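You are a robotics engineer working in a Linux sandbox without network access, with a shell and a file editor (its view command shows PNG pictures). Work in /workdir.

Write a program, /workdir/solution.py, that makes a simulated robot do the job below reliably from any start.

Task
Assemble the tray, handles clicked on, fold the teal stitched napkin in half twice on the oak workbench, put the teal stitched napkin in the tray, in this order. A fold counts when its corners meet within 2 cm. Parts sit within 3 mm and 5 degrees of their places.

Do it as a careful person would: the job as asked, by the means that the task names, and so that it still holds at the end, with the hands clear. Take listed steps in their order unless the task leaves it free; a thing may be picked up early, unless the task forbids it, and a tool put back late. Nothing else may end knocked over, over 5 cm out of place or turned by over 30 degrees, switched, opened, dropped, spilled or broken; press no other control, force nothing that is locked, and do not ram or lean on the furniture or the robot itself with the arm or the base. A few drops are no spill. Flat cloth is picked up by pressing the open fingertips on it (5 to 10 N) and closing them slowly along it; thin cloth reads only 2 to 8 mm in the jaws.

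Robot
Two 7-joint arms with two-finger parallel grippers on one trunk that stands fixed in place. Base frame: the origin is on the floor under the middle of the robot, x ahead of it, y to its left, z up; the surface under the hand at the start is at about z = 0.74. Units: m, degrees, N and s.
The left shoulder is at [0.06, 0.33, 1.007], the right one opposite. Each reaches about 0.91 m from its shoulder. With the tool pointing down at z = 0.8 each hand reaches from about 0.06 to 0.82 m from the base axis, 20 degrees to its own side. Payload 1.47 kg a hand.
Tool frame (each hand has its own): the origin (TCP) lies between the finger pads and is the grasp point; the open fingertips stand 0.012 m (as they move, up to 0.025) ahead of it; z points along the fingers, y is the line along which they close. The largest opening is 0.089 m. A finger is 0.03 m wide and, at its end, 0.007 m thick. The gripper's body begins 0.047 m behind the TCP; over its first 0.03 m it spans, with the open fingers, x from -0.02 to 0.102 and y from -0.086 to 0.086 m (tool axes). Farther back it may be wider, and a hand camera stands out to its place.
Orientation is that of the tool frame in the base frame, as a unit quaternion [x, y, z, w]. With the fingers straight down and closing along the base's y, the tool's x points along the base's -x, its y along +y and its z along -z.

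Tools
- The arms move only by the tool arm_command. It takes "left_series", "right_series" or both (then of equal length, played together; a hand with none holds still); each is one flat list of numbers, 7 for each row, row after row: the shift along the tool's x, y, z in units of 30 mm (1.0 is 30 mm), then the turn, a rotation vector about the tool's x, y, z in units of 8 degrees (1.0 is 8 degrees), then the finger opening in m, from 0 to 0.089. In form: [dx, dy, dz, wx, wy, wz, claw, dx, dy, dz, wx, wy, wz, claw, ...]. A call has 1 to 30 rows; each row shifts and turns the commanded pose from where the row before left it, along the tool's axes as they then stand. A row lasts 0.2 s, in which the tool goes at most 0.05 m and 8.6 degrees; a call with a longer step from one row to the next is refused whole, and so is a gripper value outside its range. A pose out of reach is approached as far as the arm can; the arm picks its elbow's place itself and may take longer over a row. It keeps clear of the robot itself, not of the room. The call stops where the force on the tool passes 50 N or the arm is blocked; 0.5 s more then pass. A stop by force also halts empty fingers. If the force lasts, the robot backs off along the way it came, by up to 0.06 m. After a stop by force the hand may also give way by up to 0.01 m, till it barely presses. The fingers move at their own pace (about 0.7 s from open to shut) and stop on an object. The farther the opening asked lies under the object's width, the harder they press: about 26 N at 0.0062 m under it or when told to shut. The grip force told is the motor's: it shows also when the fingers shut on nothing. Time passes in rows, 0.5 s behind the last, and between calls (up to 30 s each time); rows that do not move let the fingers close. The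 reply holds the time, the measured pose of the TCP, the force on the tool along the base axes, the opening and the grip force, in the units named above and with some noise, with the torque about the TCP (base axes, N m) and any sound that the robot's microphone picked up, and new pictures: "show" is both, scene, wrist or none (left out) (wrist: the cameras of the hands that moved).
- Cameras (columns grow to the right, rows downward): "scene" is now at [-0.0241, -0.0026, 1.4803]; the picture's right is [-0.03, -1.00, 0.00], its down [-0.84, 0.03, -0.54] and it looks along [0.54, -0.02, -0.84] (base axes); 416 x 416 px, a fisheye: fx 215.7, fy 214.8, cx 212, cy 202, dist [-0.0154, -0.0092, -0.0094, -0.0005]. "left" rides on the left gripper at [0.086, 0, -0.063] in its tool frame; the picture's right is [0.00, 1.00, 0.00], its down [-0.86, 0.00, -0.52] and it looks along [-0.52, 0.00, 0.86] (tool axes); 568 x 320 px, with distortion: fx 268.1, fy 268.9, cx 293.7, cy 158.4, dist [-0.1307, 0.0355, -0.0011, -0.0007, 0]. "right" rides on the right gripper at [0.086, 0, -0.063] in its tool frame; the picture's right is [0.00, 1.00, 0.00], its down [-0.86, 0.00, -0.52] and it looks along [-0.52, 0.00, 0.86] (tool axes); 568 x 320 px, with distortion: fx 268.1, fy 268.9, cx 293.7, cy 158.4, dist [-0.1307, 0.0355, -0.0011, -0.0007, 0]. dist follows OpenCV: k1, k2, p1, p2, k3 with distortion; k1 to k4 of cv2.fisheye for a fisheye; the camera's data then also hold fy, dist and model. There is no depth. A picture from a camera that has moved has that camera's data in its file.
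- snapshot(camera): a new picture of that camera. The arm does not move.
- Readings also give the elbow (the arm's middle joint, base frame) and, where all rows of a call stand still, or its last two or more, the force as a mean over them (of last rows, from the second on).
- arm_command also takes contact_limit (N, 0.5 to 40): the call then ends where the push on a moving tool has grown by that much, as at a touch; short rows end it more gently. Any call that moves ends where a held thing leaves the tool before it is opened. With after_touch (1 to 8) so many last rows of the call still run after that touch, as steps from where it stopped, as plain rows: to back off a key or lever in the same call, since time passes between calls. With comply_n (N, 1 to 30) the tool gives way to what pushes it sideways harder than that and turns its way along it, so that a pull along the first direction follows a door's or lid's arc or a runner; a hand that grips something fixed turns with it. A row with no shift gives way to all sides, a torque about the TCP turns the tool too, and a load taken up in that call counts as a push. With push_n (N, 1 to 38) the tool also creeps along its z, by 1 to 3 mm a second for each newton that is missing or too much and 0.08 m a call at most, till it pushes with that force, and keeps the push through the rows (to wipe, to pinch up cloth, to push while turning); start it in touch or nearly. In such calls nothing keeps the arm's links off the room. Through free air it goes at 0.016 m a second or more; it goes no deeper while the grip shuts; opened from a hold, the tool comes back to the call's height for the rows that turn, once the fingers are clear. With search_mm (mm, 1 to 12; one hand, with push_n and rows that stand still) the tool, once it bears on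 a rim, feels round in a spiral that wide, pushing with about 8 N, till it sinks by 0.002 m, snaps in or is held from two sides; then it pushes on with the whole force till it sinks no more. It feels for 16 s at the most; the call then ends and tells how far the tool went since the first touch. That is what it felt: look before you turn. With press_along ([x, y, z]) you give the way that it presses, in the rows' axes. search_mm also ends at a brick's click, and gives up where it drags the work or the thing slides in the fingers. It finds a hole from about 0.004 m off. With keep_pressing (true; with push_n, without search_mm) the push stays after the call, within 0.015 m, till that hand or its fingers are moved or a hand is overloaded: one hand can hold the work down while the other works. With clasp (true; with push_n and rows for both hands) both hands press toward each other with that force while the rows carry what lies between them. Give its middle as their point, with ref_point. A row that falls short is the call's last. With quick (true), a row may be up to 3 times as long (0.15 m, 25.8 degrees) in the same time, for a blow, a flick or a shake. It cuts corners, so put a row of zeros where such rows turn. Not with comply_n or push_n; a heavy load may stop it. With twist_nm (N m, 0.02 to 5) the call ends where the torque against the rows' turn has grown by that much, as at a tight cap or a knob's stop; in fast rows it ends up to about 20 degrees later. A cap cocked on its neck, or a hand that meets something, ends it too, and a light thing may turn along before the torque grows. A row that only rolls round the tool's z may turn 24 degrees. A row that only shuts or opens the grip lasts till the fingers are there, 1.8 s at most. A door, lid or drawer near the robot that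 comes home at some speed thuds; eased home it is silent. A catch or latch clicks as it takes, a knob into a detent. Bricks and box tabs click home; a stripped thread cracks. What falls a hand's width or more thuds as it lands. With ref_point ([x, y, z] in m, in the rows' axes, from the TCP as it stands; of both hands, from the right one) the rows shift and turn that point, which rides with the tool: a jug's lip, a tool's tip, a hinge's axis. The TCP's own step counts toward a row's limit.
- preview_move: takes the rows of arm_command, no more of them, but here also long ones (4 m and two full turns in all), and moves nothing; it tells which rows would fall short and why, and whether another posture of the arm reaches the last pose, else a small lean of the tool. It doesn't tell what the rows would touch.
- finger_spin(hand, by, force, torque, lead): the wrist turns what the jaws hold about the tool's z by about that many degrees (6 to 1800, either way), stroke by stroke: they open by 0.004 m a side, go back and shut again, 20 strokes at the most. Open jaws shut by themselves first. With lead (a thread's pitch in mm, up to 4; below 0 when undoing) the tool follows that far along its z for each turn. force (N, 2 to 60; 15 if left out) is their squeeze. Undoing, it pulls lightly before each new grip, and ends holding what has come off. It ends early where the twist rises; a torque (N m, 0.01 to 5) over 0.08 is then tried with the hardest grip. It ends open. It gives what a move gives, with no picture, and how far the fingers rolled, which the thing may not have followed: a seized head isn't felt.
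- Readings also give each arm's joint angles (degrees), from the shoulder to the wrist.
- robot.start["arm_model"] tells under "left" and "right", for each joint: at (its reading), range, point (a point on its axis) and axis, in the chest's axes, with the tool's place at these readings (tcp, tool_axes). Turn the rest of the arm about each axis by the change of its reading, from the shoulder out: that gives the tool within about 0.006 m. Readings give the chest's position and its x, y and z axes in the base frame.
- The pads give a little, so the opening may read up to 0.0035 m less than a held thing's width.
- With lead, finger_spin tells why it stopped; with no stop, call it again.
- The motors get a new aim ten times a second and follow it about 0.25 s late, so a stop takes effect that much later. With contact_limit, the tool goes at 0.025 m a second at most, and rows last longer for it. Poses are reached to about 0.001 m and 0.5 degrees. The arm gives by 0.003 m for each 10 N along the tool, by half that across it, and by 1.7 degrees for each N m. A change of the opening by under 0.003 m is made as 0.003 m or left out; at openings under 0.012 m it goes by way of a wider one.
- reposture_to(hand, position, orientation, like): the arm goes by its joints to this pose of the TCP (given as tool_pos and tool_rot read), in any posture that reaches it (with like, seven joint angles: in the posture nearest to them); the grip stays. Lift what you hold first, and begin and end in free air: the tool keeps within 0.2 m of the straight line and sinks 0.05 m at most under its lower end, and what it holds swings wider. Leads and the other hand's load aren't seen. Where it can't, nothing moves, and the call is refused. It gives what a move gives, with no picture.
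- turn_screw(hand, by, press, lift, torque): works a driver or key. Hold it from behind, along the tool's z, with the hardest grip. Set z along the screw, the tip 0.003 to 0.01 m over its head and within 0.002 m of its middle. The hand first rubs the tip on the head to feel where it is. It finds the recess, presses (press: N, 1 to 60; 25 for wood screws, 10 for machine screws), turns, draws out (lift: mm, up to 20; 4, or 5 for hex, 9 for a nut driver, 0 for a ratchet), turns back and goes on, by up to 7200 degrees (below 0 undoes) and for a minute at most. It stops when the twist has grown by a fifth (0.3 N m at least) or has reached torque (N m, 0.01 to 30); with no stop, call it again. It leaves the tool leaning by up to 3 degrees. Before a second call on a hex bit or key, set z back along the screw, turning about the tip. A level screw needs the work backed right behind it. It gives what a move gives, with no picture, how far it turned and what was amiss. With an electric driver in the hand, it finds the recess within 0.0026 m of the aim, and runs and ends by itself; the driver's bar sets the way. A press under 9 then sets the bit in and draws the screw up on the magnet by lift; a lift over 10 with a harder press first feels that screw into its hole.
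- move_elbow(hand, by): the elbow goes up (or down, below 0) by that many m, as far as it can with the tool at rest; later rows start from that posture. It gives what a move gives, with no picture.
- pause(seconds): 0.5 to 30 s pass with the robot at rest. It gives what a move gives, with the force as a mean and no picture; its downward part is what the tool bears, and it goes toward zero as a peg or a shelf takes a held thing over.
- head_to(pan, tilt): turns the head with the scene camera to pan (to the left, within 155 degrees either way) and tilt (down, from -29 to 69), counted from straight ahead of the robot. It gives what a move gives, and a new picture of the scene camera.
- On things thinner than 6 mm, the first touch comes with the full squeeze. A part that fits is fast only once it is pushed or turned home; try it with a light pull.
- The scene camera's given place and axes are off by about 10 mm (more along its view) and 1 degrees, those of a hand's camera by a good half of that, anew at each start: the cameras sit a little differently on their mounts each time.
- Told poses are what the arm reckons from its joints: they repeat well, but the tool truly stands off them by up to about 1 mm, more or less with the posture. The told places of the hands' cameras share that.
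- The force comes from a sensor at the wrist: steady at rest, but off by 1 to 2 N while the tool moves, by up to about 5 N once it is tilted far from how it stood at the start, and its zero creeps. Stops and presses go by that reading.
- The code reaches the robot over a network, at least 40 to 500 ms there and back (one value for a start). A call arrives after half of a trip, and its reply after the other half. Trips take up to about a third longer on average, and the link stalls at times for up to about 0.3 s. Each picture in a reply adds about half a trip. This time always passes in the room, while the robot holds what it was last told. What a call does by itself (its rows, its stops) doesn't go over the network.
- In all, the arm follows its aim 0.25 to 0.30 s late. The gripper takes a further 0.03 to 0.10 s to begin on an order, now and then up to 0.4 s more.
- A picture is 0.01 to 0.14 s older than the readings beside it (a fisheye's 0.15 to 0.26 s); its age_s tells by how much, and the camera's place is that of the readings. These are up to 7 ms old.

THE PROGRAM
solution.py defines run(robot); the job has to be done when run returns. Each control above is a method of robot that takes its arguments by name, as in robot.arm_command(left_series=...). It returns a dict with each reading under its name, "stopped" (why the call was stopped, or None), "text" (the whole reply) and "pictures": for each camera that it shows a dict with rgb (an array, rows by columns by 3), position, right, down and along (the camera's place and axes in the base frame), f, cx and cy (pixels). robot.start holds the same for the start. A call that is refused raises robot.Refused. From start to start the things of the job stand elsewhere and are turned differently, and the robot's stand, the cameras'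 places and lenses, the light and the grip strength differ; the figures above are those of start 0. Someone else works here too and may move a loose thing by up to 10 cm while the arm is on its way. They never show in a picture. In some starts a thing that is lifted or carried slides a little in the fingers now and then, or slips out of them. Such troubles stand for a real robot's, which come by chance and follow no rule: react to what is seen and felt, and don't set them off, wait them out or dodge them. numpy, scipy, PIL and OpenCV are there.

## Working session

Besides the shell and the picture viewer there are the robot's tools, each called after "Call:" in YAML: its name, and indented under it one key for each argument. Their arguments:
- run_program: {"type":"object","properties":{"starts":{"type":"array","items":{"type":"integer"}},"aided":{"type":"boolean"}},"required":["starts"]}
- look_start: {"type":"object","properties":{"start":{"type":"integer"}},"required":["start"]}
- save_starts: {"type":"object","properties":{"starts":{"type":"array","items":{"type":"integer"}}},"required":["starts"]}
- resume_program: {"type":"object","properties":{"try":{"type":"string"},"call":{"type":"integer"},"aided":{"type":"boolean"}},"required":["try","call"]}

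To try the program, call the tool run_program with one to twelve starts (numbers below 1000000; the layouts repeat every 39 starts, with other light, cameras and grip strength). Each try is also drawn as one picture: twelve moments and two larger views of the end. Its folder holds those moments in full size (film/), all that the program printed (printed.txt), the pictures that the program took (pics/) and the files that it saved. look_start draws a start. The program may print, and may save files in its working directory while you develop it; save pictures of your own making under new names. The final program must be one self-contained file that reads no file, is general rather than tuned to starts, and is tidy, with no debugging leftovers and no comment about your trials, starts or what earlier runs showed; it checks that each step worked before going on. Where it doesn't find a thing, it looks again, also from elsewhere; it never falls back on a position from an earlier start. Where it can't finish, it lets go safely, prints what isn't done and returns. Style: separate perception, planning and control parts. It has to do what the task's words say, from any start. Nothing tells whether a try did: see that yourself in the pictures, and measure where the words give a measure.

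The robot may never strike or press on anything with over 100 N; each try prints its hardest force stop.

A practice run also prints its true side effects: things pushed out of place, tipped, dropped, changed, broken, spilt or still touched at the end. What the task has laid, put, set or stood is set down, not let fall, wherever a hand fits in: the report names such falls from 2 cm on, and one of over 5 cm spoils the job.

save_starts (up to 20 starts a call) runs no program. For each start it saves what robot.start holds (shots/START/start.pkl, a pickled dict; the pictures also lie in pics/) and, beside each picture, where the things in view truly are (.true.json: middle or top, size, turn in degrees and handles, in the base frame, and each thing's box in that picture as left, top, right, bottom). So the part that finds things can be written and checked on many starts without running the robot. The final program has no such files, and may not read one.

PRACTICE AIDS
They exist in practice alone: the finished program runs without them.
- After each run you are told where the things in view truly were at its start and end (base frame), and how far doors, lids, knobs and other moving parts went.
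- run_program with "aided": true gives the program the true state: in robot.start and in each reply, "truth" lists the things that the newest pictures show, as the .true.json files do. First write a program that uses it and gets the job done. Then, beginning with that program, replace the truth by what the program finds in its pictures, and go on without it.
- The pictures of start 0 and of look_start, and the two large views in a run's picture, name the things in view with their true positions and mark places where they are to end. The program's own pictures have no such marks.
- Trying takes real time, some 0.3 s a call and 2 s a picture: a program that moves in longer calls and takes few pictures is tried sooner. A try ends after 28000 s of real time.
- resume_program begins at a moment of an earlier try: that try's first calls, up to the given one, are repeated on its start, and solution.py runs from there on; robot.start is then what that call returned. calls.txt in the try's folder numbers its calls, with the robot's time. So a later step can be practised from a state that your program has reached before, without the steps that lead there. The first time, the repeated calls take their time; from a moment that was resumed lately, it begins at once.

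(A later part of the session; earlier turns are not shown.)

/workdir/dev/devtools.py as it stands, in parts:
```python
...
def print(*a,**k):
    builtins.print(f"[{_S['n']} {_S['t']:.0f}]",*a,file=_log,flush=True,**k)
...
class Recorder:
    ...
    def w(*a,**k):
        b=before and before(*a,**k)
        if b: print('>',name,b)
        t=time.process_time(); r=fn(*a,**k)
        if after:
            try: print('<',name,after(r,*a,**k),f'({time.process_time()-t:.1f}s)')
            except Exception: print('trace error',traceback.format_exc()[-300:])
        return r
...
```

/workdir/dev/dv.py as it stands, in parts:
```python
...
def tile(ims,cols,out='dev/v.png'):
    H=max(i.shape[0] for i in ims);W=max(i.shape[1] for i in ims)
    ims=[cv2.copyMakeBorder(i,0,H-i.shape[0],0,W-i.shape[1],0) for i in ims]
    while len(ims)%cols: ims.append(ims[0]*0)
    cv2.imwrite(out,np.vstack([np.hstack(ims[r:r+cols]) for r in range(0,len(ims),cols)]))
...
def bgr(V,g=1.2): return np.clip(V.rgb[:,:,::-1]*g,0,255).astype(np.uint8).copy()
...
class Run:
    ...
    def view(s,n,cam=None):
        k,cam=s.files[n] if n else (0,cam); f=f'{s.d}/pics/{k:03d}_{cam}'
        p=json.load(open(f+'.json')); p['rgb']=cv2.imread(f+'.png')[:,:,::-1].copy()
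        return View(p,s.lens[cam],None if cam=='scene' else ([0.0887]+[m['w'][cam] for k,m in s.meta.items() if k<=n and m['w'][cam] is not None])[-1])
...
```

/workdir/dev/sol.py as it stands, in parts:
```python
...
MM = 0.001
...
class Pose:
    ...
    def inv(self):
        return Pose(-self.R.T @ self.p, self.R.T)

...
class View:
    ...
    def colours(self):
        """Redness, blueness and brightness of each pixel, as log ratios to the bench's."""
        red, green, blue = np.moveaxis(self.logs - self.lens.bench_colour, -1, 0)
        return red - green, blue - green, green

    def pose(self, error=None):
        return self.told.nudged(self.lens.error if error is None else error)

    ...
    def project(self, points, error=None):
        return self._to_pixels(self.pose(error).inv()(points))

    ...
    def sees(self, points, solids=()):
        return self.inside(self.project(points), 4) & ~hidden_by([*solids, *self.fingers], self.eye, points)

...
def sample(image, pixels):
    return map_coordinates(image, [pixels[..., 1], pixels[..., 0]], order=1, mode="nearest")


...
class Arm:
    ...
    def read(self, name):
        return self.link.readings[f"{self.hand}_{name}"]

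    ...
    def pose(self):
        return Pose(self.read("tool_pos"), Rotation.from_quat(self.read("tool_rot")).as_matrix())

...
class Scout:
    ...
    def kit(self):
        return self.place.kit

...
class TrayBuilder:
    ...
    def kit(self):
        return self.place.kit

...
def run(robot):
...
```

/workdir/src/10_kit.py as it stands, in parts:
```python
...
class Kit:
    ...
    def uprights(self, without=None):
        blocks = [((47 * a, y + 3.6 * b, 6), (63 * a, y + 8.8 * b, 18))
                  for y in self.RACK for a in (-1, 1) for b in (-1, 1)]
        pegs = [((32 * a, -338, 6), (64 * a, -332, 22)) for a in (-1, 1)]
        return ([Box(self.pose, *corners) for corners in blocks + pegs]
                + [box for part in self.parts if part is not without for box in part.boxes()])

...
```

```bash
cd /workdir && cat dev/dv.py && cat dev/devtools.py && cat dev/x_d.py && cat dev/dr.sh && ls runs | tail -30 && nproc
```

```text
import sys,pickle,time,json,glob,os; sys.path.insert(0,'/workdir/dev')
from sol import *
np.set_printoptions(linewidth=200,suppress=True,precision=2)
def rect(view,pose,U,V,u0,u1,v0,v1,off=(0,0,0),k=8,gain=1.5,step=5):
    u=np.arange(u0,u1,1/k);v=np.arange(v1,v0,-1/k)
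    P=(np.array(off)+u[None,:,None]*np.array(U)+v[:,None,None]*np.array(V))*MM
    m=view.project(pose(P)).astype(np.float32)
    im=np.clip(cv2.remap(view.rgb[:,:,::-1].copy(),m[...,0],m[...,1],cv2.INTER_CUBIC)*gain,0,255).astype(np.uint8)
    for a in range(-300,300,step):
        x=int(round((a-u0)*k));y=int(round((v1-a)*k))
        if 0<=x<im.shape[1]: im[::8,x]=(0,255,0); cv2.putText(im,str(a),(x+1,10),0,0.35,(0,255,255),1)
        if 0<=y<im.shape[0]: im[y,::8]=(0,255,0); cv2.putText(im,str(a),(1,y-1),0,0.35,(0,255,255),1)
    return im
def tile(ims,cols,out='dev/v.png'):
    H=max(i.shape[0] for i in ims);W=max(i.shape[1] for i in ims)
    ims=[cv2.copyMakeBorder(i,0,H-i.shape[0],0,W-i.shape[1],0) for i in ims]
    while len(ims)%cols: ims.append(ims[0]*0)
    cv2.imwrite(out,np.vstack([np.hstack(ims[r:r+cols]) for r in range(0,len(ims),cols)]))
def ld(f): return pickle.load(open(f,'rb'))
def things(s,name=None):
    out=[]
    for cam in('scene','right','left'):
        for t in json.load(open(f'/workdir/shots/{s}/pics/000_{cam}.true.json'))['things']:
            t.pop('box',None)
            if t not in out: out.append(t)
    return [t for t in out if name is None or t['name']==name]
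def bgr(V,g=1.2): return np.clip(V.rgb[:,:,::-1]*g,0,255).astype(np.uint8).copy()
def clearance(P,boxes,e=0.1): return min(b.distance(P).min() for b in boxes)
class Run:
    def __init__(s,name,tag='survey'):
        s.d=f'/workdir/runs/{name}'; s.meta={m['n']:m for m in map(json.loads,open(s.d+'/meta.jsonl'))}
        s.lens={c:Lens() for c in('left','right','scene')}; s.kit=None
        if tag and os.path.exists(f'{s.d}/state_{tag}.pkl'):
            st=ld(f'{s.d}/state_{tag}.pkl')
            for c,(e,b) in st['lens'].items(): s.lens[c].error=e; s.lens[c].bench_colour=b
            s.kit=Kit(Pose(*st['kit'][:2])); s.parts=st['kit'][2]
        files=sorted((int(os.path.basename(f)[:-4].split('_')[0]),os.path.basename(f)[:-4].split('_')[1]) for f in glob.glob(s.d+'/pics/*.png'))
        files=[f for f in files if f[0]>0]
        calls=[n for n,m in sorted(s.meta.items()) if m['name'] in('snapshot','head_to')]
        s.files=dict(zip(calls,files[len(files)-len(calls):] if len(files)>len(calls) else files)); s.pics=[(n,f[1]) for n,f in s.files.items()]
    def view(s,n,cam=None):
        k,cam=s.files[n] if n else (0,cam); f=f'{s.d}/pics/{k:03d}_{cam}'
        p=json.load(open(f+'.json')); p['rgb']=cv2.imread(f+'.png')[:,:,::-1].copy()
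        return View(p,s.lens[cam],None if cam=='scene' else ([0.0887]+[m['w'][cam] for k,m in s.meta.items() if k<=n and m['w'][cam] is not None])[-1])
    def truth(s,n,name): return [t for t in s.meta[n]['truth'] or [] if name in t['name']]
def zoom(V,centre,half=60,k=4,g=1.3):
    c=np.round(V.project(centre)).astype(int) if len(centre)==3 else np.array(centre); o=c-half
    im=cv2.warpAffine(bgr(V,g),np.float32([[k,0,-o[0]*k+(k-1)/2],[0,k,-o[1]*k+(k-1)/2]]),(2*half*k,2*half*k),flags=cv2.INTER_CUBIC)
    def draw(P,col=(0,255,0),line=False):
        q=np.round(((V.project(P)-o)*k+(k-1)/2)*8).astype(np.int32)
        if line: cv2.polylines(im,[q],False,col,1,cv2.LINE_AA,3)
        else:
            for a in q: cv2.circle(im,tuple(a.tolist()),8,col,-1,cv2.LINE_AA,3)
    return im,draw
def draw_handle(draw,H,col=(0,255,0)):
    draw(H(BAIL_LINE),col,True)
    for i,j in itertools.combinations(range(8),2):
        if bin(i^j).count('1')==1: draw(H(CLIP_CORNERS[[i,j]]),col,True)
def recal(r):
    T=np.array(things(int(r.d.split('start')[1])%39,'tray')[0]['top'])
    for l in r.lens.values(): l.error=np.zeros(6)
    K=Kit(Pose(at_level(T,0.74)))
    p,_=calibrate([r.view(k) for k,c in r.pics if c=='right'][:3],K,(30,30,.25,5)); r.kit=Kit(p)
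    calibrate([r.view(k) for k,c in r.pics if c=='left'][:2],r.kit,(.3,.3,.1,.1))
    return r
def tpose(t):
    h=t['size'][2]/2; P=Pose(t['centre'],turn(Z,t['yaw'])@turn(X,t['tilt'])); return P@Pose([0,0,-h])
def draw_edges(im,V,E,pose,solids=(),span=2.5):
    pts,nor,pix,n=E.match(V,pose,span,solids); e=edge_misfit(V,pose,(pts,nor,pix,n))
    keep=V.sees(pose(E.points+0.5*MM*E.outward),solids)
    for q in V.project(pose(E.points[keep])): cv2.circle(im,tuple(np.round(q).astype(int).tolist()),1,(0,0,255),-1)
    for q,a in zip(V.project(pose(pts)),e):
        cv2.circle(im,tuple(np.round(q).astype(int).tolist()),1,(0,255,0) if abs(a)<1 else (255,0,0),-1)
    return im

# ---- development only ----
import sys, builtins, pickle, time, os, json, traceback, functools
_log=open('log.txt','w'); _S={'n':0,'t':0.0,'truth':[],'meta':{}}
def print(*a,**k):
    builtins.print(f"[{_S['n']} {_S['t']:.0f}]",*a,file=_log,flush=True,**k)
def truth(name): return [t for t in _S['truth'] if name in t['name']]
def mm(v): return np.round(np.asarray(v)*1000,1).tolist()
def fp(p): return None if p is None else f"{mm(p.p)} yaw {p.yaw:.1f} tilt {p.tilt:.1f}"
def mm6(p): return f"{mm(p.p)} {np.degrees(rotation_vector(p.R)).round(2).tolist()}"
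def variant():
    import fcntl
    with open('/workdir/dev/queue.txt','r+') as f:
        fcntl.flock(f,fcntl.LOCK_EX); ls=f.read().split('\n'); f.seek(0); f.truncate(); f.write('\n'.join(ls[1:]))
    print('VARIANT',ls[0]); return eval('dict('+ls[0]+')')
_known=('stopped','text','clock','pictures','truth','chest position','chest axes','head pan, tilt','arm_model')
class Recorder:
    def __init__(s,robot):
        s.r=robot; s.Refused=robot.Refused; s.start=dict(robot.start)
        if 'arm_model' not in s.start: s.start['arm_model']=pickle.load(open('/workdir/shots/0/start.pkl','rb'))['arm_model']
        _S['truth']=s.start.get('truth',[]); s.meta=open('meta.jsonl','w')
    def __getattr__(s,name):
        def f(**k):
            _S['n']+=1
            try: r=getattr(s.r,name)(**k)
            except s.Refused as e: print('REFUSED',name,e); raise
            _S['t']=r.get('clock',_S['t'])
            if r.get('pictures'): _S['truth']=r.get('truth',[])
            odd={q:v for q,v in r.items() if q not in _known and not q.startswith(('left_','right_')) and 'joints allow' not in q and q!='taken' and not q.startswith('stopped in')}
            opts={q:v for q,v in k.items() if not q.endswith('series') and q not in('press_along','like','orientation')}
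            hands=[h for h in('left','right') if h+'_series' in k or k.get('hand')==h]
            if name!='snapshot': print('  .',name[:5],opts or '',*[f"{h[0]}{mm(r[h+'_tool_pos'])} F{r[h+'_force']} w{r[h+'_grip_width']*1000:.1f} J{np.round(r[h+'_joint angles']).astype(int).tolist()}".replace(', ',',') for h in hands],(r['stopped'] or '')[:90])
            if odd: print('ODD',odd,opts)
            s.meta.write(json.dumps(dict(n=_S['n'],name=name,t=_S['t'],w={h:r.get(h+'_grip_width') for h in('left','right')},truth=r.get('truth') if r.get('pictures') else None))+'\n'); s.meta.flush()
            return r
        return f
def trace(owner,name,after=None,before=None):
    g=globals(); fn=g[name] if owner is None else getattr(owner,name)
    @functools.wraps(fn)
    def w(*a,**k):
        b=before and before(*a,**k)
        if b: print('>',name,b)
        t=time.process_time(); r=fn(*a,**k)
        if after:
            try: print('<',name,after(r,*a,**k),f'({time.process_time()-t:.1f}s)')
            except Exception: print('trace error',traceback.format_exc()[-300:])
        return r
    if owner is None: g[name]=w
    else: setattr(owner,name,w)
def near_truth(name,p):
    ts=truth(name)
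    if not ts: return 'no truth'
    t=min(ts,key=lambda t:length(np.array(t['centre'])-p)); return f"err {mm(p-np.array(t['centre']))} true yaw {t['yaw']} tilt {t['tilt']}"
def keep_state(place,tag):
    pickle.dump(dict(kit=place.kit and (place.kit.pose.p,place.kit.pose.R,[(q.kind,q.pose.p,q.pose.R,q.fitted) for q in place.kit.parts]),lens={a:(l.error,l.bench_colour) for a,l in(('left',place.left.lens),('right',place.right.lens),('scene',place.head_lens))}),open(f'state_{tag}.pkl','wb'))
trace(None,'calibrate',lambda r,v,kit,d:f"{mm(v[0].lens.error[:3])} {np.degrees(v[0].lens.error[3:]).round(2)} share {r[1]:.2f} {near_truth('napkin tray',r[0](Z*0.010))} yaw {r[0].yaw:.2f}")
trace(None,'fit_tray',lambda r,v,kit,*a,**k:f"share {r[1]:.2f} d {mm(r[0].p-kit.pose.p)} {r[0].yaw:.2f} {near_truth('napkin tray',r[0](Z*0.010))}")
trace(None,'fit_standing_side',lambda r,v,side,*a,**k:f"share {r[1]:.2f} {fp(r[0])} {near_truth(side.kind.split()[0],r[0](Z*(0.017 if 'plain' in side.kind else 0.021)))}")
trace(None,'find_side',lambda r,v,side,*a,**k:f"score {r[1]:.2f} {fp(r[0])} {near_truth(side.kind.split()[0],r[0](Z*(0.017 if 'plain' in side.kind else 0.021)))}")
trace(None,'find_handle',lambda r,*a,**k:r and f"{fp(r)} {near_truth('handle',r(Z*0.018))}")
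_fh=fit_handle
def fit_handle(patches,guess,*doubt):
    r=_fh(patches,guess,*doubt)
    if sys._getframe(1).f_code.co_name!='<genexpr>': print('< fit_handle',f"cost {r[2]:.0f} share {r[1]:.2f} d {mm6(guess.inv()@r[0])} {near_truth('handle',r[0](Z*0.018))}")
    return r
trace(None,'plan_fitting',lambda r,reach,part,*a:r and f"{part.kind} tip {mm(r[0].tool(Z*0.0245))} lean {angle_between(r[0].tool.R[:,2],-Z):.0f} tilt {r[1].tilt:.0f} spare {reach.spare(r[1]@r[0].tool)*1000:.0f} roll {reach.roll(part.pose@r[0].tool):.0f} {reach.roll(r[1]@r[0].tool):.0f} goal {mm((r[1]@r[0].tool).p)}")
trace(None,'plan_loose_grasp',lambda r,reach,part,*a:r and f"{r[1]} w {mm(r[0].width)} op {mm(r[0].opening)} tip {mm(r[0].tool(Z*fingertip_depth(r[0].width)))} z {r[0].tool.R[:,2].round(2)} roll {reach.roll(part.pose@r[0].tool):.0f}")
trace(None,'plan_drag',lambda r,*a:f"{mm(r[0].p)} {r[0].R[:,2].round(2)} {mm(r[1])}")
trace(None,'plan_spot',lambda r,*a:mm(r))
trace(TrayBuilder,'is_home',lambda r,s,p:f"{r} {p.kind} {fp((s.kit.pose@p.place).inv()@p.pose)}")
trace(TrayBuilder,'reseat',lambda r,s,p,*a:p.kind)
trace(TrayBuilder,'sound',lambda r,s,p:f"{mm(s.arm.pose.p[2]-_S['z0']-0.007)}",lambda s,p:_S.update(z0=(p@s.arm.grasp.tool).p[2]))
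trace(TrayBuilder,'lower',lambda r,s,p,h:f"off {mm(s.arm.pose.p-h.p)}",lambda s,p,h:f"{mm(s.arm.pose.p-h.p)} rot {np.degrees(rotation_vector(s.arm.pose.R@h.R.T)).round(2)}")
trace(TrayBuilder,'slide_in',lambda r,s,w,k:f"{r} {w.round(1)}")
TrayBuilder.ATTEMPTS=4
trace(TrayBuilder,'survey',lambda r,s:keep_state(s.place,'survey'))
trace(TrayBuilder,'fit_sides',lambda r,s:keep_state(s.place,'sides'))
trace(TrayBuilder,'fit_handles',lambda r,s:keep_state(s.place,'handles'))
_run=run
def run(robot):
    try: (globals().get('experiment') or _run)(Recorder(robot))
    except Exception: print('CRASH',traceback.format_exc())
    print('END')
def imm(v): return np.round(np.asarray(v)*1000).astype(int).tolist()
def walls(link):
    link.call('snapshot',camera='scene'); return [(imm(t['centre']),t['tilt']) for t in truth('plain')]
def experiment(robot):
    v=variant(); TrayBuilder.ATTEMPTS=v.get('att',12); rng=np.random.default_rng(v.get('seed',0))
    place=Workplace(robot); sc=Scout(place); tb=TrayBuilder(place,sc)
    if v['mode']=='drop':
        dropped=[]; play=Link.play; sight=TrayBuilder.sight; D={'on':False}
        def play2(s,rows_of,**o):
            if D['on'] and not o:
                (arm,rows),=rows_of.items(); D['on']=False; k=int(rng.integers(2,max(len(rows),3))); rows=[list(r) for r in rows[:k+2]]
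                for r in rows[k-1:]: r[6]=0.03
                print('DROP',arm.load.kind,k,len(rows_of[arm])); ld=arm.load; arm.load=None
                try: play(s,{arm:rows+[[0.0]*7]*2})
                finally: arm.load=ld
                s.call('pause',seconds=0.5)
            return play(s,rows_of,**o)
        def sight2(s,pose):
            if not any(p is s.arm.load for p in dropped) and s.arm.load.kind in v.get('kinds','plain side notched side'): dropped.append(s.arm.load); D['on']=True
            sight(s,pose)
        Link.play=play2; TrayBuilder.sight=sight2
        sfs=Scout.search_for_side
        def sfs2(s,side): keep_state(place,f"s{_S['n']}"); sfs(s,side)
        Scout.search_for_side=sfs2
    if v['mode']=='peck':
        ins=TrayBuilder.insert; done=[]
        def insert(s,part,grasp,goal):
            if part.kind!='notched side' or any(p is part for p in done): return ins(s,part,grasp,goal)
            done.append(part); arm=s.arm
            goal=s.kit.pose.inv()@goal; inward=-unit(at_level(goal.p,0.0)); hover=0.040
            s.take(arm,part,grasp); s.sight(goal.shifted(0.02*inward+Z*(hover+SAG))); s.sound(s.kit.pose@goal.shifted(0.02*inward+0.034*Z))
            home=s.kit.pose@goal@grasp.tool
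            for sh in [(0,0),(1,0),(-1,0),(2,0),(-2,0),(0,1),(0,-1),(0,2),(0,-2),(3,0),(-3,0),(0,3),(0,-3),(0,0)]:
                aim=home.shifted(np.r_[sh,0]*MM); arm.line_up(aim.raised(hover)); o=arm.pose.p-home.p
                arm.feel_towards(arm.pose.raised(-hover+0.008),v['f']); g=arm.pose.p[2]-home.p[2]; tq=arm.read('ft_torque'); g2=g
                if g>0.012 and v['p']: arm.press_down(v['p']); g2=arm.pose.p[2]-home.p[2]; tq=arm.read('ft_torque')
                arm.move(arm.pose.raised(hover-g2),step=0.012)
                print('PECK',sh,mm(o[:2]),mm(g),mm(g2),np.round(tq[:2],2).tolist(),walls(place.link))
            s.arm.line_up(home.raised(hover)); s.lower(part,home); s.release(arm)
        TrayBuilder.insert=insert
    try: tb.survey(); tb.fit_sides(); print('Done')
    except (Failed,Mishap) as e: print('Stopped',e)
#!/bin/bash
for d in /workdir/runs/$1_start*; do python3 - $d <<'P'
import sys,re
d=sys.argv[1]; out=[]
for l in open(d+'/log.txt'):
    m=re.match(r'\[(\d+) \d+\] (.*)',l)
    if not m: continue
    n,t=m.groups(); t=t.replace(', ',',')
    if t.startswith('DROP'): out.append(f"\n   [{n}]DROP "+t.split()[1][0])
    elif t.startswith(('Mishap','Stopped','CRASH')):
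        s=t.replace('Mishap: ','').replace('the fingers ','').replace(' side','')[:34]
        if not(out and 'DROP' in out[-1] and 'slipped' in s): out.append(f"[{n}]"+s)
    elif t.startswith('Done'): out.append('DONE')
    elif t.startswith('< find_side'):
        e=re.search(r'err \[(.*?)\]',t); e=e and round(sum(float(x)**2 for x in e.group(1).split(','))**.5)
        if out and out[-1].startswith('fs'): out.pop()
        out.append(f"fs{t[18:22]}/e{e}")
    elif t.startswith('< plan_loose_grasp') : out.append('G'+t.split()[2][:1]+(t.split()[4][:2] if ' w ' in t else ''))
    elif t.startswith('< plan_drag'): out.append('drag')
    elif t.startswith('< reseat'): out.append('reseat')
    elif t.startswith('< is_home True'): out.append('OK')
print(d.split('start')[1]+':',' '.join(out)[:int(sys.argv[2]) if len(sys.argv)>2 else 900])
P
done
056_start2
056_start21
056_start22
056_start23
056_start24
056_start3
056_start31
056_start7
057_start1
057_start12
057_start17
057_start22
057_start24
057_start26
057_start3
057_start30
057_start35
057_start9
058_start11
058_start12
058_start14
058_start17
058_start20
058_start21
058_start24
058_start27
058_start3
058_start31
058_start4
058_start8
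2
```

```bash
cd /workdir && grep -v "  \. " runs/058_start31/log.txt | cut -c1-190 | sed -n 1,70p
```

```text
[0 0] VARIANT mode='drop',seed=4
[12 24] < calibrate [3.6, 1.6, 9.2] [-0.05  0.22  0.12] share 0.99 err [-0.7, 0.9, 0.1] true yaw -90.0 tilt 0 yaw 0.11 (0.8s)
[20 43] < calibrate [2.8, 1.8, -6.7] [-0.16  0.76  0.38] share 0.99 err [-0.5, 1.2, 1.1] true yaw -90.0 tilt 0 yaw 0.18 (0.6s)
[26 50] < fit_tray share 0.97 d [-0.2, -0.3, -0.1] 0.13 err [-0.8, 0.6, 0.0] true yaw -90.0 tilt 0 (0.1s)
[26 50] < find_handle [678.0, -163.3, 764.3] yaw -19.5 tilt 125.2 err [-1.5, 1.1, -2.0] true yaw -19.0 tilt 120 (1.2s)
[30 57] < find_handle [586.4, -448.8, 751.7] yaw 97.7 tilt 99.8 err [-1.0, 0.6, -1.4] true yaw 98.0 tilt 97 (1.1s)
[30 57] < survey None (5.5s)
[30 57] < plan_loose_grasp True w 44.0 op 64.0 tip [0.0, -5.0, 9.1] z [ 0.   -0.92  0.39] roll 60 (0.5s)
[34 63] < find_handle [678.3, -163.0, 764.4] yaw -19.4 tilt 123.4 err [-1.0, 0.9, -1.5] true yaw -19.0 tilt 120 (1.3s)
[34 63] < plan_loose_grasp True w 44.0 op 64.0 tip [0.0, -5.0, 9.0] z [ 0.   -0.93  0.36] roll 60 (0.4s)
[37 72] < plan_spot [420.0, -60.0, 740.0] (0.0s)
[42 83] < fit_handle cost 255 share 0.76 d [-0.5, 0.8, -2.0] [0.95, 2.49, -1.21] err [-0.7, -3.5, -0.5] true yaw 179.0 tilt 58
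[47 91] < plan_spot [420.0, -60.0, 740.0] (0.0s)
[56 111] < fit_standing_side share 1.00 [637.6, -264.8, 746.0] yaw 0.1 tilt 0.0 err [-0.4, 1.2, 0.0] true yaw 0.0 tilt 0 (0.1s)
[56 111] < is_home False plain side [-190.4, 83.0, -4.0] yaw -90.0 tilt 0.0 (0.0s)
[56 111] < plan_fitting plain side tip [0.0, 0.0, 12.2] lean 0 tilt 0 spare 16 roll -6 69 goal [720.2, -74.2, 786.7] (0.2s)
[59 117] DROP plain side 13 18
[61 123] Mishap: a plain side slipped out of the fingers.
[65 126] < fit_tray share 0.94 d [0.6, 0.5, -0.0] 0.13 err [-0.3, 1.1, 0.0] true yaw -90.0 tilt 0 (0.1s)
[65 126] < fit_standing_side share 0.54 [720.7, -73.6, 720.5] yaw 90.2 tilt 10.8 err [25.5, 30.3, -33.8] true yaw 76.0 tilt 0 (1.7s)
[69 134] < fit_tray share 0.92 d [-0.4, -0.0, 0.1] 0.07 err [-0.7, 1.1, 0.1] true yaw -90.0 tilt 0 (0.1s)
[75 141] < find_side score 0.97 [689.0, -100.3, 753.9] yaw 76.5 tilt 3.9 err [-1.9, 3.1, -0.2] true yaw 76.0 tilt 0 (0.5s)
[81 149] < find_side score 0.99 [689.7, -100.2, 754.7] yaw 76.2 tilt 3.6 err [-1.3, 3.3, 0.7] true yaw 76.0 tilt 0 (0.6s)
[85 155] < fit_tray share 0.98 d [0.2, 0.0, -0.1] 0.07 err [-0.4, 1.1, -0.0] true yaw -90.0 tilt 0 (0.1s)
[85 155] < fit_standing_side share 1.00 [691.2, -103.2, 754.0] yaw 76.1 tilt 0.0 err [-0.8, 0.8, -0.0] true yaw 76.0 tilt 0 (0.1s)
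[85 155] < is_home False plain side [-29.4, 29.4, 4.0] yaw -14.0 tilt 0.0 (0.0s)
[85 155] < plan_fitting plain side tip [0.0, 0.0, 12.2] lean 0 tilt 0 spare 15 roll 56 69 goal [720.6, -73.8, 786.6] (0.2s)
[90 163] < fit_tray share 1.00 d [0.3, 0.1, -0.2] 0.08 err [-0.2, 1.2, -0.2] true yaw -90.0 tilt 0 (0.0s)
[93 168] < sound 0.0 (0.0s)
[95 171] > lower [-0.4, 0.0, 10.1] rot [-0.03 -0.4  -0.09]
[97 174] < lower off [0.5, 0.4, -0.1] (0.0s)
[103 181] < fit_tray share 1.00 d [-0.3, 0.1, 0.0] 0.12 err [-0.5, 0.2, -0.2] true yaw -90.0 tilt 0 (0.1s)
[103 181] < fit_standing_side share 1.00 [720.9, -73.6, 749.8] yaw 90.1 tilt 0.0 err [-1.1, 1.4, -0.2] true yaw 90.0 tilt 0 (0.1s)
[103 181] < is_home True plain side [-0.1, -0.3, -0.0] yaw -0.0 tilt 0.0 (0.0s)
[107 188] < fit_standing_side share 0.99 [637.4, -356.5, 745.8] yaw 0.1 tilt 0.0 err [-0.6, 0.5, -0.2] true yaw 0.0 tilt 0 (0.1s)
[107 188] < is_home False plain side [282.8, 82.2, -4.0] yaw 90.0 tilt 0.0 (0.0s)
[107 188] < plan_fitting plain side tip [0.0, 0.0, 12.2] lean 0 tilt 0 spare 167 roll 3 63 goal [554.5, -73.9, 786.4] (0.2s)
[110 193] DROP plain side 17 18
[112 200] Mishap: a plain side slipped out of the fingers.
[116 204] < fit_tray share 0.79 d [-3.2, -0.0, 0.0] 0.23 err [-3.7, 0.2, -0.2] true yaw -90.0 tilt 0 (0.1s)
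[116 204] < fit_standing_side share 1.00 [717.3, -73.7, 750.0] yaw 90.1 tilt 6.0 err [-2.9, 1.3, -0.1] true yaw 90.0 tilt 0 (0.1s)
[116 204] < is_home False plain side [-0.2, -0.0, 0.2] yaw -0.1 tilt 6.0 (0.0s)
[116 204] < plan_fitting plain side tip [-0.1, 0.0, 18.3] lean 24 tilt 0 spare 50 roll 77 78 goal [717.4, -83.5, 790.5] (0.1s)
[123 215] < reseat plain side (0.0s)
[127 218] < fit_tray share 0.83 d [6.2, -0.1, 0.0] 0.41 err [5.6, 1.1, -0.2] true yaw -90.0 tilt 0 (0.1s)
[127 218] < fit_standing_side share 0.99 [723.6, -73.1, 750.5] yaw 90.4 tilt 11.1 err [2.3, 0.8, 0.1] true yaw 90.0 tilt 0 (0.1s)
[127 218] < is_home False plain side [0.2, -0.0, 0.6] yaw -0.1 tilt 11.1 (0.0s)
[127 218] < plan_fitting plain side tip [-0.0, 0.0, 14.3] lean 8 tilt 0 spare 25 roll 71 72 goal [723.6, -76.8, 788.4] (0.2s)
[135 231] < reseat plain side (0.0s)
[139 235] < fit_tray share 0.85 d [6.8, 0.5, 0.0] -0.03 err [7.4, 0.6, -0.1] true yaw -90.0 tilt 0 (0.1s)
[139 235] < fit_standing_side share 1.00 [730.4, -73.1, 750.7] yaw 90.0 tilt 12.8 err [2.6, 0.9, 0.3] true yaw 90.0 tilt 0 (0.3s)
[139 235] < is_home False plain side [0.3, -0.0, 0.8] yaw 0.0 tilt 12.8 (0.0s)
[139 235] < plan_fitting plain side tip [-0.0, 0.0, 14.3] lean 8 tilt 0 spare 19 roll 71 72 goal [730.4, -76.9, 788.4] (0.2s)
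[147 248] < reseat plain side (0.0s)
[151 252] < fit_tray share 0.81 d [6.4, 1.1, 0.0] -0.58 err [6.8, 0.7, -0.1] true yaw -91.0 tilt 0 (0.1s)
[151 252] < fit_standing_side share 1.00 [736.8, -73.1, 750.6] yaw 89.4 tilt 11.8 err [2.3, 0.9, 0.2] true yaw 89.0 tilt 0 (0.3s)
[151 252] < is_home False plain side [-0.0, -0.0, 0.7] yaw 0.0 tilt 11.8 (0.0s)
[151 252] < plan_fitting plain side tip [-0.0, 0.0, 16.3] lean 16 tilt 0 spare 24 roll 75 74 goal [736.7, -79.9, 789.7] (0.2s)
[159 265] < reseat plain side (0.0s)
[163 268] < fit_tray share 0.87 d [7.0, 0.4, 0.1] -1.07 err [6.8, 0.1, -0.1] true yaw -91.0 tilt 0 (0.1s)
[163 268] < fit_standing_side share 1.00 [743.8, -72.9, 750.7] yaw 88.9 tilt 12.1 err [3.3, 1.2, 0.3] true yaw 89.0 tilt 0 (0.3s)
[163 268] < is_home False plain side [0.5, -0.0, 0.7] yaw -0.0 tilt 12.0 (0.0s)
[163 268] < plan_fitting plain side tip [-0.0, 0.0, 16.3] lean 16 tilt 0 spare 18 roll 74 74 goal [743.7, -80.2, 789.8] (0.2s)
[172 283] < reseat plain side (0.0s)
[172 283] Mishap: a plain side did not stay in its place.
[176 287] < fit_tray share 0.86 d [7.2, 0.6, 0.0] -1.59 err [7.0, 0.7, -0.1] true yaw -92.0 tilt 0 (0.3s)
[176 287] < fit_standing_side share 1.00 [751.0, -72.5, 750.8] yaw 88.5 tilt 12.6 err [3.3, 0.6, 0.4] true yaw 88.0 tilt 0 (0.3s)
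[176 287] < is_home False plain side [1.1, -0.0, 0.8] yaw 0.1 tilt 12.6 (0.0s)
[176 287] < plan_fitting plain side tip [-0.1, 0.0, 18.3] lean 24 tilt 0 spare 21 roll 78 76 goal [750.7, -83.6, 790.6] (0.2s)
[184 300] < reseat plain side (0.0s)
```

```bash
cd /workdir && cat > dev/t1.py <<'E'
exec(open('/workdir/dev/dv.py').read())
r=Run('058_start31'); print(r.pics[:40])
ims=[]
for n in (6,9,114,116):
    k=min((p for p,c in r.pics if c=='right'),key=lambda p:abs(p-n)); V=r.view(k); ims.append(cv2.resize(bgr(V),None,fx=1.5,fy=1.5,interpolation=cv2.INTER_CUBIC))
tile(ims,2)
E
python3 dev/t1.py
```

```text
[(4, 'scene'), (6, 'scene'), (8, 'right'), (10, 'right'), (12, 'right'), (17, 'left'), (19, 'left'), (22, 'right'), (24, 'right'), (26, 'right'), (28, 'right'), (30, 'right'), (32, 'right'), (34, 'right'), (41, 'left'), (42, 'right'), (54, 'right'), (56, 'right'), (63, 'right'), (65, 'right'), (67, 'right'), (69, 'right'), (71, 'right'), (73, 'right'), (75, 'right'), (77, 'right'), (79, 'right'), (81, 'right'), (83, 'right'), (85, 'right'), (90, 'right'), (101, 'right'), (103, 'right'), (105, 'right'), (107, 'right'), (114, 'right'), (116, 'right'), (125, 'right'), (127, 'right'), (137, 'right')]
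```

View /workdir/dev/v.png

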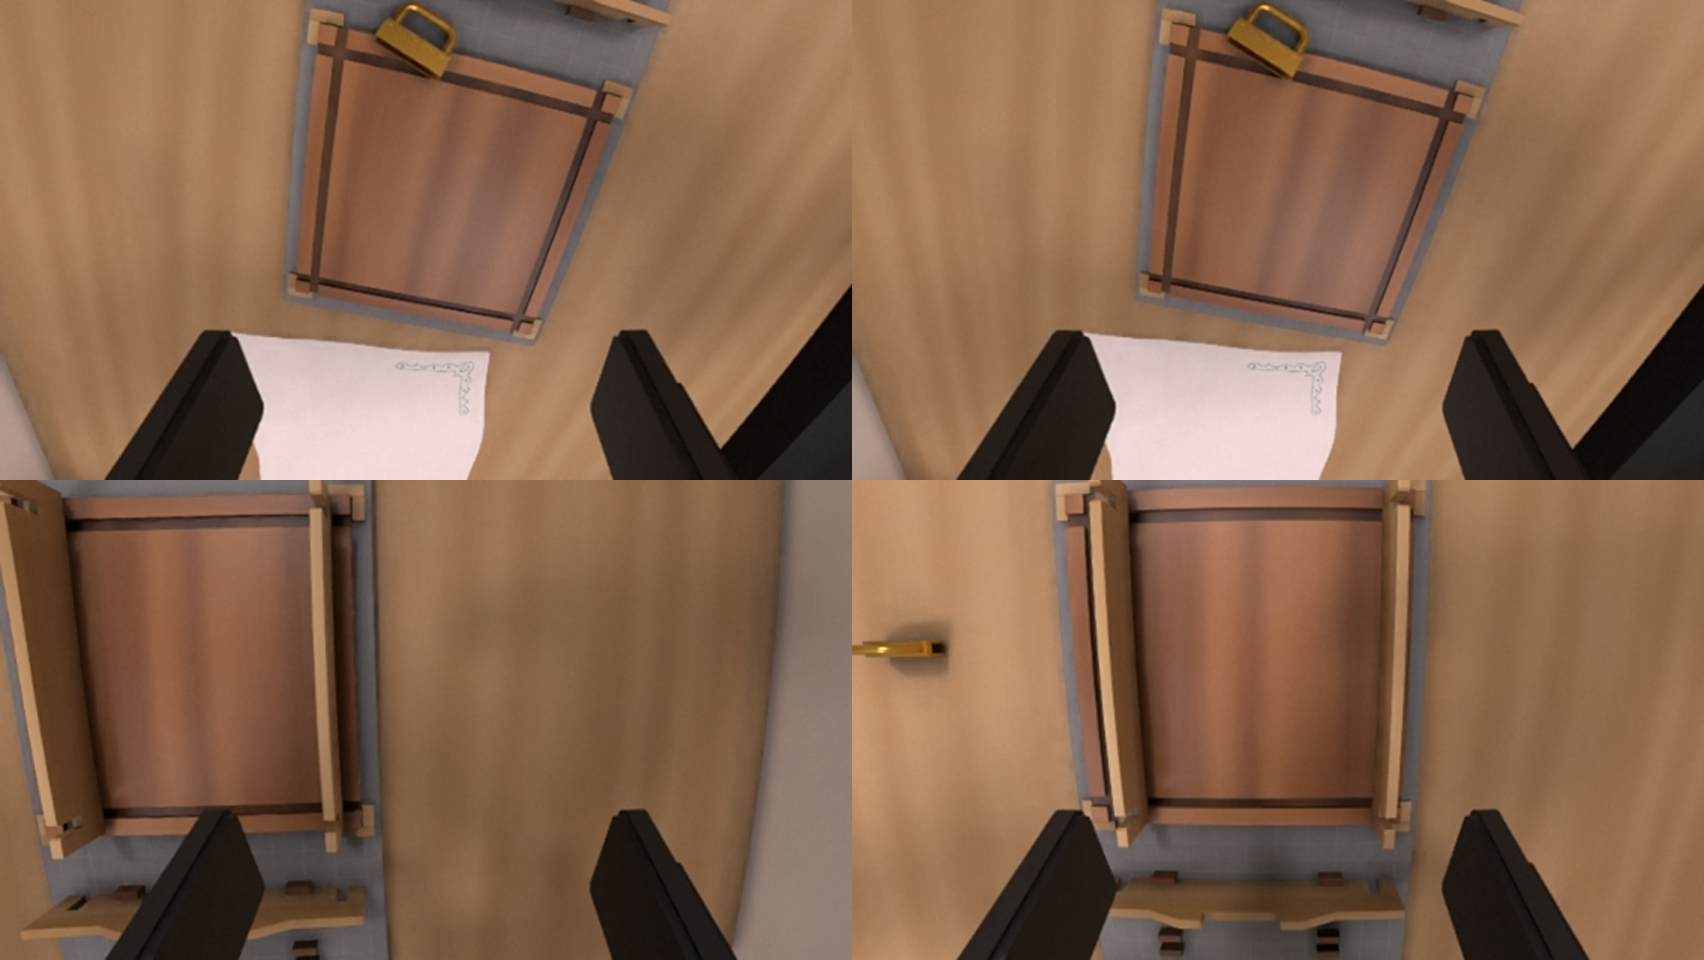

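```bash
cd /workdir && cat > dev/t2.py <<'E'
exec(open('/workdir/dev/dv.py').read())
# offsets of colour edges at the board's rim and base rim, relative to the groove-fitted pose
res=[]
for d in sorted(glob.glob('runs/05[78]_start*')):
    r=Run(os.path.basename(d)); 
    out=[]
    for n in [k for k,c in r.pics if c=='right'][:3]:
        V=r.view(n); red,blue,light=V.colours(); img=(blue-red)
        eye=r.kit.pose.inv()(V.eye)/MM
        for name,at,zt,zb in(('board',110,6,0),('base',98,14,6)):
          for s in(-1,1):
            z=zt if eye[0]*s<at else zb
            ys=np.arange(-70,71,5.); xs=np.arange(-5,5.01,0.25)
            P=np.stack(np.broadcast_arrays(s*(at+xs[None,:]),ys[:,None],z+0*ys[:,None]),-1)*MM
            W=r.kit.pose(P); ok=V.sees(W[:,20],r.kit.uprights())
            if ok.sum()<8: continue
            prof=np.median(sample(img,V.project(W))[ok],0); dr=(prof[:-4]-prof[4:])*(1 if name=='board' else -1)
            k=np.argmax(dr); w=np.maximum(dr-0.5*dr[k],0); 
            res.append((name,s,z,(w*xs[2:-2]).sum()/w.sum(),dr[k],(eye[0]*s-at)/eye[2]))
for name in('board','base'):
  for s in(-1,1):
    for z in(0,6,14):
        a=np.array([x[3:] for x in res if x[:3]==(name,s,z)])
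        if len(a): print(name,s,z,len(a),a.mean(0),a.std(0))
E
python3 dev/t2.py; for d in runs/05[78]_start*; do echo -n "${d##*start}: "; grep -E "< (lower|plan_fitting|sound)" $d/log.txt | awk '/plan_fitting/{k=$5} /< lower/{if(k=="notched") printf "%s%s%s ", $6,$7,$8} /sound/{if(k=="notched") printf "| "}'; echo; done
```

```text
board -1 6 66 [-0.6   0.11 -0.56] [0.14 0.01 0.13]
board 1 6 47 [-0.26  0.15 -0.35] [0.15 0.02 0.08]
base -1 14 66 [-0.5   0.16 -0.51] [0.27 0.03 0.13]
base 1 14 58 [-0.33  0.22 -0.3 ] [0.16 0.05 0.07]
1: | [0.4,-0.7,-0.1] | [0.4,-1.2,-0.2] 
12: | [-0.7,0.5,-0.1] | [0.0,0.7,-0.3] 
17: | [0.5,0.9,-0.3] | [0.3,0.3,-0.3] 
22: | [0.5,1.0,-1.6] | [0.2,0.2,-0.2] 
24: | [0.6,0.5,-0.0] | [0.1,0.8,-0.4] 
26: | [0.7,0.2,-0.1] 
3: | [0.5,-0.6,-0.3] | [1.1,-1.3,-0.4] 
30: | [0.4,-0.6,15.4] [0.1,-0.2,14.9] [0.0,-0.0,12.8] [0.4,1.0,26.2] [0.5,0.6,7.5] | [0.3,0.2,10.3] [0.9,0.5,16.9] [-1.0,0.9,15.5] [-0.8,1.0,15.8] [0.4,0.9,29.9] [-0.2,1.0,17.4] [1.2,0.5,32.4] [-0.7,1.1,15.5] [0.4,0.6,32.6] [0.2,0.5,16.1] [1.4,-0.1,-1.1] | [0.8,0.3,-0.5] 
35: 
9: | [0.0,-1.7,-0.1] | [-0.6,0.4,16.5] [4.9,-0.2,13.5] [-0.5,-0.3,16.8] [1.3,-0.4,16.7] [-1.0,-0.4,16.6] [0.9,0.3,33.8] [-1.3,-0.4,16.8] [1.3,1.5,0.5] 
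11: | [0.5,0.9,16.8] [0.7,0.5,17.2] [1.3,0.6,33.9] [0.2,0.5,16.9] [0.6,0.6,16.9] [0.2,0.2,16.9] [-0.9,-0.5,16.9] [1.1,0.6,16.9] [0.6,-0.1,17.0] [0.8,0.6,34.1] [0.4,0.1,33.9] | [-0.0,0.1,16.7] [0.6,-0.2,16.8] [1.2,-0.1,33.7] [0.1,0.3,16.7] [-0.2,-0.1,16.7] [0.4,0.0,16.8] [0.2,-0.2,17.1] [0.1,0.0,16.9] [1.0,0.1,33.8] [0.6,0.8,17.0] [1.4,0.1,33.8] | [0.1,0.4,16.9] [-0.4,0.8,16.9] [1.5,0.1,33.8] [-0.0,0.2,16.9] [0.3,-0.1,17.0] [1.7,0.8,28.5] [0.2,0.1,14.6] [0.9,1.4,25.4] [-0.2,0.7,13.8] [1.5,0.7,30.6] [1.7,0.3,30.7] | [0.3,1.1,16.8] [-0.2,-0.2,16.7] [1.1,0.6,33.5] [0.1,0.0,16.6] [-0.1,0.8,16.5] [1.0,0.7,16.5] [-0.7,0.2,16.6] [0.5,0.5,16.5] [-0.8,0.0,16.7] [1.5,1.0,31.1] [0.9,0.5,33.4] | [-0.1,0.3,17.0] [0.0,0.9,16.9] [-0.1,0.8,34.1] [0.0,0.5,17.1] [0.2,-0.0,17.0] [0.3,0.1,17.1] [0.5,0.8,34.2] [0.0,0.1,17.2] [0.5,0.4,34.2] [0.4,0.8,17.0] [0.8,0.4,34.0] | [-0.1,0.5,16.7] [0.5,0.2,16.7] [0.5,0.4,33.7] [0.5,1.2,17.0] [-0.0,0.5,16.7] [1.1,0.3,16.7] [-0.1,-0.2,16.8] [1.3,0.4,31.7] [0.5,0.5,15.6] [0.7,0.2,30.1] [0.4,0.6,30.3] | [0.4,0.6,17.2] [0.2,0.6,17.1] [0.4,1.0,34.0] [0.1,-0.4,17.0] [0.5,0.6,17.0] [0.2,0.7,17.1] [0.7,-0.0,34.0] [0.4,0.0,17.1] [1.7,0.5,34.1] [1.0,0.3,17.1] [1.1,0.5,34.0] | [0.5,0.4,16.9] [0.3,0.7,16.9] [0.2,-0.1,33.8] [-0.4,0.7,16.7] [0.8,0.4,16.8] [0.7,0.4,16.8] [0.7,0.6,33.7] [0.8,0.1,30.4] [1.7,0.6,31.8] [0.8,0.6,26.0] [1.0,0.2,32.4] 
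12: | [0.5,0.5,-0.5] | [-3.1,0.1,-3.5] 
14: | [0.2,0.8,0.0] | [0.6,0.1,-0.5] 
17: | [-0.0,0.7,18.9] [1.0,0.3,17.3] [0.7,0.2,13.9] [0.7,0.9,14.2] [-0.5,-0.7,3.7] | [0.5,1.5,8.4] 
20: | [0.1,0.1,-0.3] | [1.1,0.6,-0.3] 
21: 
24: 
27: | [0.3,0.4,14.8] [1.2,-0.2,16.5] [0.8,1.6,-0.7] 
3: 
31: 
4: | [0.5,0.5,-0.1] 
8: | [0.5,-0.1,0.2] | [0.6,-0.1,-0.2] 
```

```bash
cd /workdir && for d in runs/05[3-8]_start*; do grep -q "notched side tip" $d/log.txt 2>/dev/null || continue; echo -n "${d##*runs/}: "; grep -E "< (lower|plan_fitting|sound|is_home True)" $d/log.txt | awk '/plan_fitting/{k=$5} /is_home True plain/{printf "P%s%s ", $8,$9} /is_home True notch/{printf "N%s%s ", $8,$9} /< lower/{if(k=="notched") {gsub(/\]/,"",$8); printf "%d ", $8}} /sound/{if(k=="notched") printf "| "}' | cut -c1-170; echo; done | grep -v '^$' | tail -40
```

```text
057_start1: P[1.4,-0.2, P[-0.3,-0.5, | 0 N[-0.6,-0.7, | 0 N[0.5,-0.1, 
057_start12: P[1.1,0.1, P[-1.7,-0.5, | 0 N[-0.3,-0.4, | 0 N[-0.1,0.4, 
057_start17: P[0.0,-0.0, P[0.9,-0.2, | 0 N[-0.9,-0.3, | 0 N[0.9,-0.1, 
057_start22: P[0.3,0.4, P[0.9,0.1, | -1 N[-0.6,-1.0, | 0 N[0.6,-0.1, 
057_start24: P[-1.4,-0.3, P[0.3,-0.2, | 0 N[-0.6,-0.1, | 0 N[0.7,0.0, 
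057_start26: P[1.3,-0.1, P[-1.1,-0.5, | 0 N[-0.7,-0.9, 
057_start3: P[0.3,-0.1, P[-1.0,-0.2, | 0 N[-0.7,-0.5, | 0 N[0.5,-0.2, 
057_start30: P[-0.3,-0.3, P[0.7,-0.9, | 15 14 12 26 7 | 10 16 15 15 29 17 32 15 32 16 -1 N[-0.0,-0.1, | 0 N[0.6,0.1, 
057_start9: P[1.9,-0.4, P[-1.6,-0.7, | 0 N[0.2,0.2, | 16 13 16 16 16 33 16 0 N[-0.5,-0.0, 
058_start11: P[-0.1,-0.2, P[0.3,-0.3, P[-0.0,-0.3, P[2.0,-0.3, P[-2.3,0.1, P[-0.6,-0.5, P[-0.1,0.2, | 16 17 33 16 16 16 16 16 17 34 33 P[0.9,-0.7, P[-2.1,-0.3, | 16 16 33 16 16 16 17 
058_start12: P[0.9,0.2, P[-1.4,-0.3, | 0 N[-1.0,-0.2, | -3 N[0.2,0.1, 
058_start14: P[0.5,0.1, P[-0.9,-0.4, P[0.3,0.2, P[-1.0,-0.4, | 0 N[-0.6,-0.6, | 0 N[-0.0,0.1, 
058_start17: P[-0.1,0.0, P[-0.1,-0.4, P[-1.1,-0.3, P[-0.0,-0.5, P[-0.6,-0.3, | 18 17 13 14 3 N[0.0,-0.1, | 8 
058_start20: P[-0.1,-0.2, P[-0.1,-0.3, P[-0.4,-0.5, P[-0.0,-0.2, P[-0.5,-0.3, | 0 N[-0.4,0.1, | 0 N[0.8,-0.0, 
058_start21: P[-0.3,0.0, P[-0.6,0.0, P[-1.0,-0.1, P[-1.8,1.0, P[1.6,0.5, P[-1.6,0.5, P[1.7,0.5, P[1.0,-1.0, P[1.7,-0.3, P[0.3,-1.0, P[1.6,-0.5, 
058_start27: P[1.0,-0.3, P[0.3,-1.0, P[0.8,-0.0, P[0.3,-0.9, | 14 16 0 N[-0.3,-0.6, 
058_start4: P[1.2,-0.2, P[1.2,-0.3, P[-0.1,-0.6, P[0.9,-0.6, P[-0.1,-0.6, | 0 N[-0.5,-0.6, 
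058_start8: P[0.5,-0.2, P[-1.9,-0.2, P[0.4,-0.2, P[-1.7,-0.3, | 0 N[-0.7,-0.6, | 0 N[0.7,-0.1, 
```

```bash
cd /workdir && cat > dev/t1.py <<'E'
exec(open('/workdir/dev/dv.py').read())
r=Run('058_start11')
import subprocess
print(subprocess.run("grep -E 'is_home|fit_standing|DROP|Mishap' runs/058_start11/log.txt | head -20 | cut -c1-170",shell=True,capture_output=True,text=True).stdout)
E
python3 dev/t1.py
```

```text
[34 60] < fit_standing_side share 1.00 [637.7, -166.2, 746.8] yaw 0.0 tilt 0.0 err [-0.3, -0.2, 0.8] true yaw 0.0 tilt 0 (0.1s)
[34 60] < is_home False plain side [-190.8, 83.3, -4.0] yaw -90.0 tilt 0.0 (0.0s)
[37 65] DROP plain side 16 22
[39 71] Mishap: a plain side slipped out of the fingers.
[43 74] < fit_standing_side share 0.58 [721.1, 24.7, 721.4] yaw 90.0 tilt 10.9 err [27.9, 32.6, -32.9] true yaw 76.0 tilt 0 (1.9s)
[59 94] < is_home False plain side [-29.7, 29.4, 35.5] yaw -13.2 tilt 176.3 (0.0s)
[86 137] < fit_standing_side share 0.99 [399.3, -64.4, 740.8] yaw 88.5 tilt 0.0 err [0.3, -0.4, 0.8] true yaw 89.0 tilt 0 (0.1s)
[86 137] < is_home False plain side [-88.9, 321.3, -10.0] yaw -1.5 tilt 0.0 (0.0s)
[104 161] < fit_standing_side share 1.00 [721.5, 24.6, 750.7] yaw 90.0 tilt 0.0 err [-0.5, -1.4, 0.7] true yaw 90.0 tilt 0 (0.1s)
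[104 161] < is_home True plain side [-0.1, -0.2, -0.0] yaw -0.0 tilt 0.0 (0.0s)
[108 167] < fit_standing_side share 1.00 [637.7, -258.3, 746.7] yaw 0.0 tilt 0.0 err [-0.3, -0.3, 0.7] true yaw 0.0 tilt 0 (0.1s)
[108 167] < is_home False plain side [283.0, 82.4, -4.0] yaw 90.0 tilt 0.0 (0.0s)
[111 172] DROP plain side 7 18
[113 177] Mishap: a plain side slipped out of the fingers.
[117 181] < fit_standing_side share 0.98 [721.4, 25.1, 750.7] yaw 90.0 tilt 0.0 err [-0.6, -0.9, 0.7] true yaw 90.0 tilt 0 (0.1s)
[117 181] < is_home True plain side [0.3, -0.3, -0.0] yaw -0.0 tilt 0.0 (0.0s)
[121 186] < fit_standing_side share 0.12 [585.0, -103.1, 734.2] yaw 50.4 tilt 1.6 err [-39.3, 45.5, -3.8] true yaw 1.0 tilt 110 (1.7s)
[137 204] < is_home False plain side [191.4, 69.5, 8.8] yaw -88.9 tilt 100.9 (0.0s)
[158 237] < is_home False plain side [201.9, 83.8, 11.2] yaw -89.2 tilt 92.3 (0.0s)
[182 285] < fit_standing_side share 0.99 [400.5, -61.1, 740.7] yaw -180.0 tilt 0.0 err [-0.5, -1.1, 0.7] true yaw 0.0 tilt 0 (0.1s)
```

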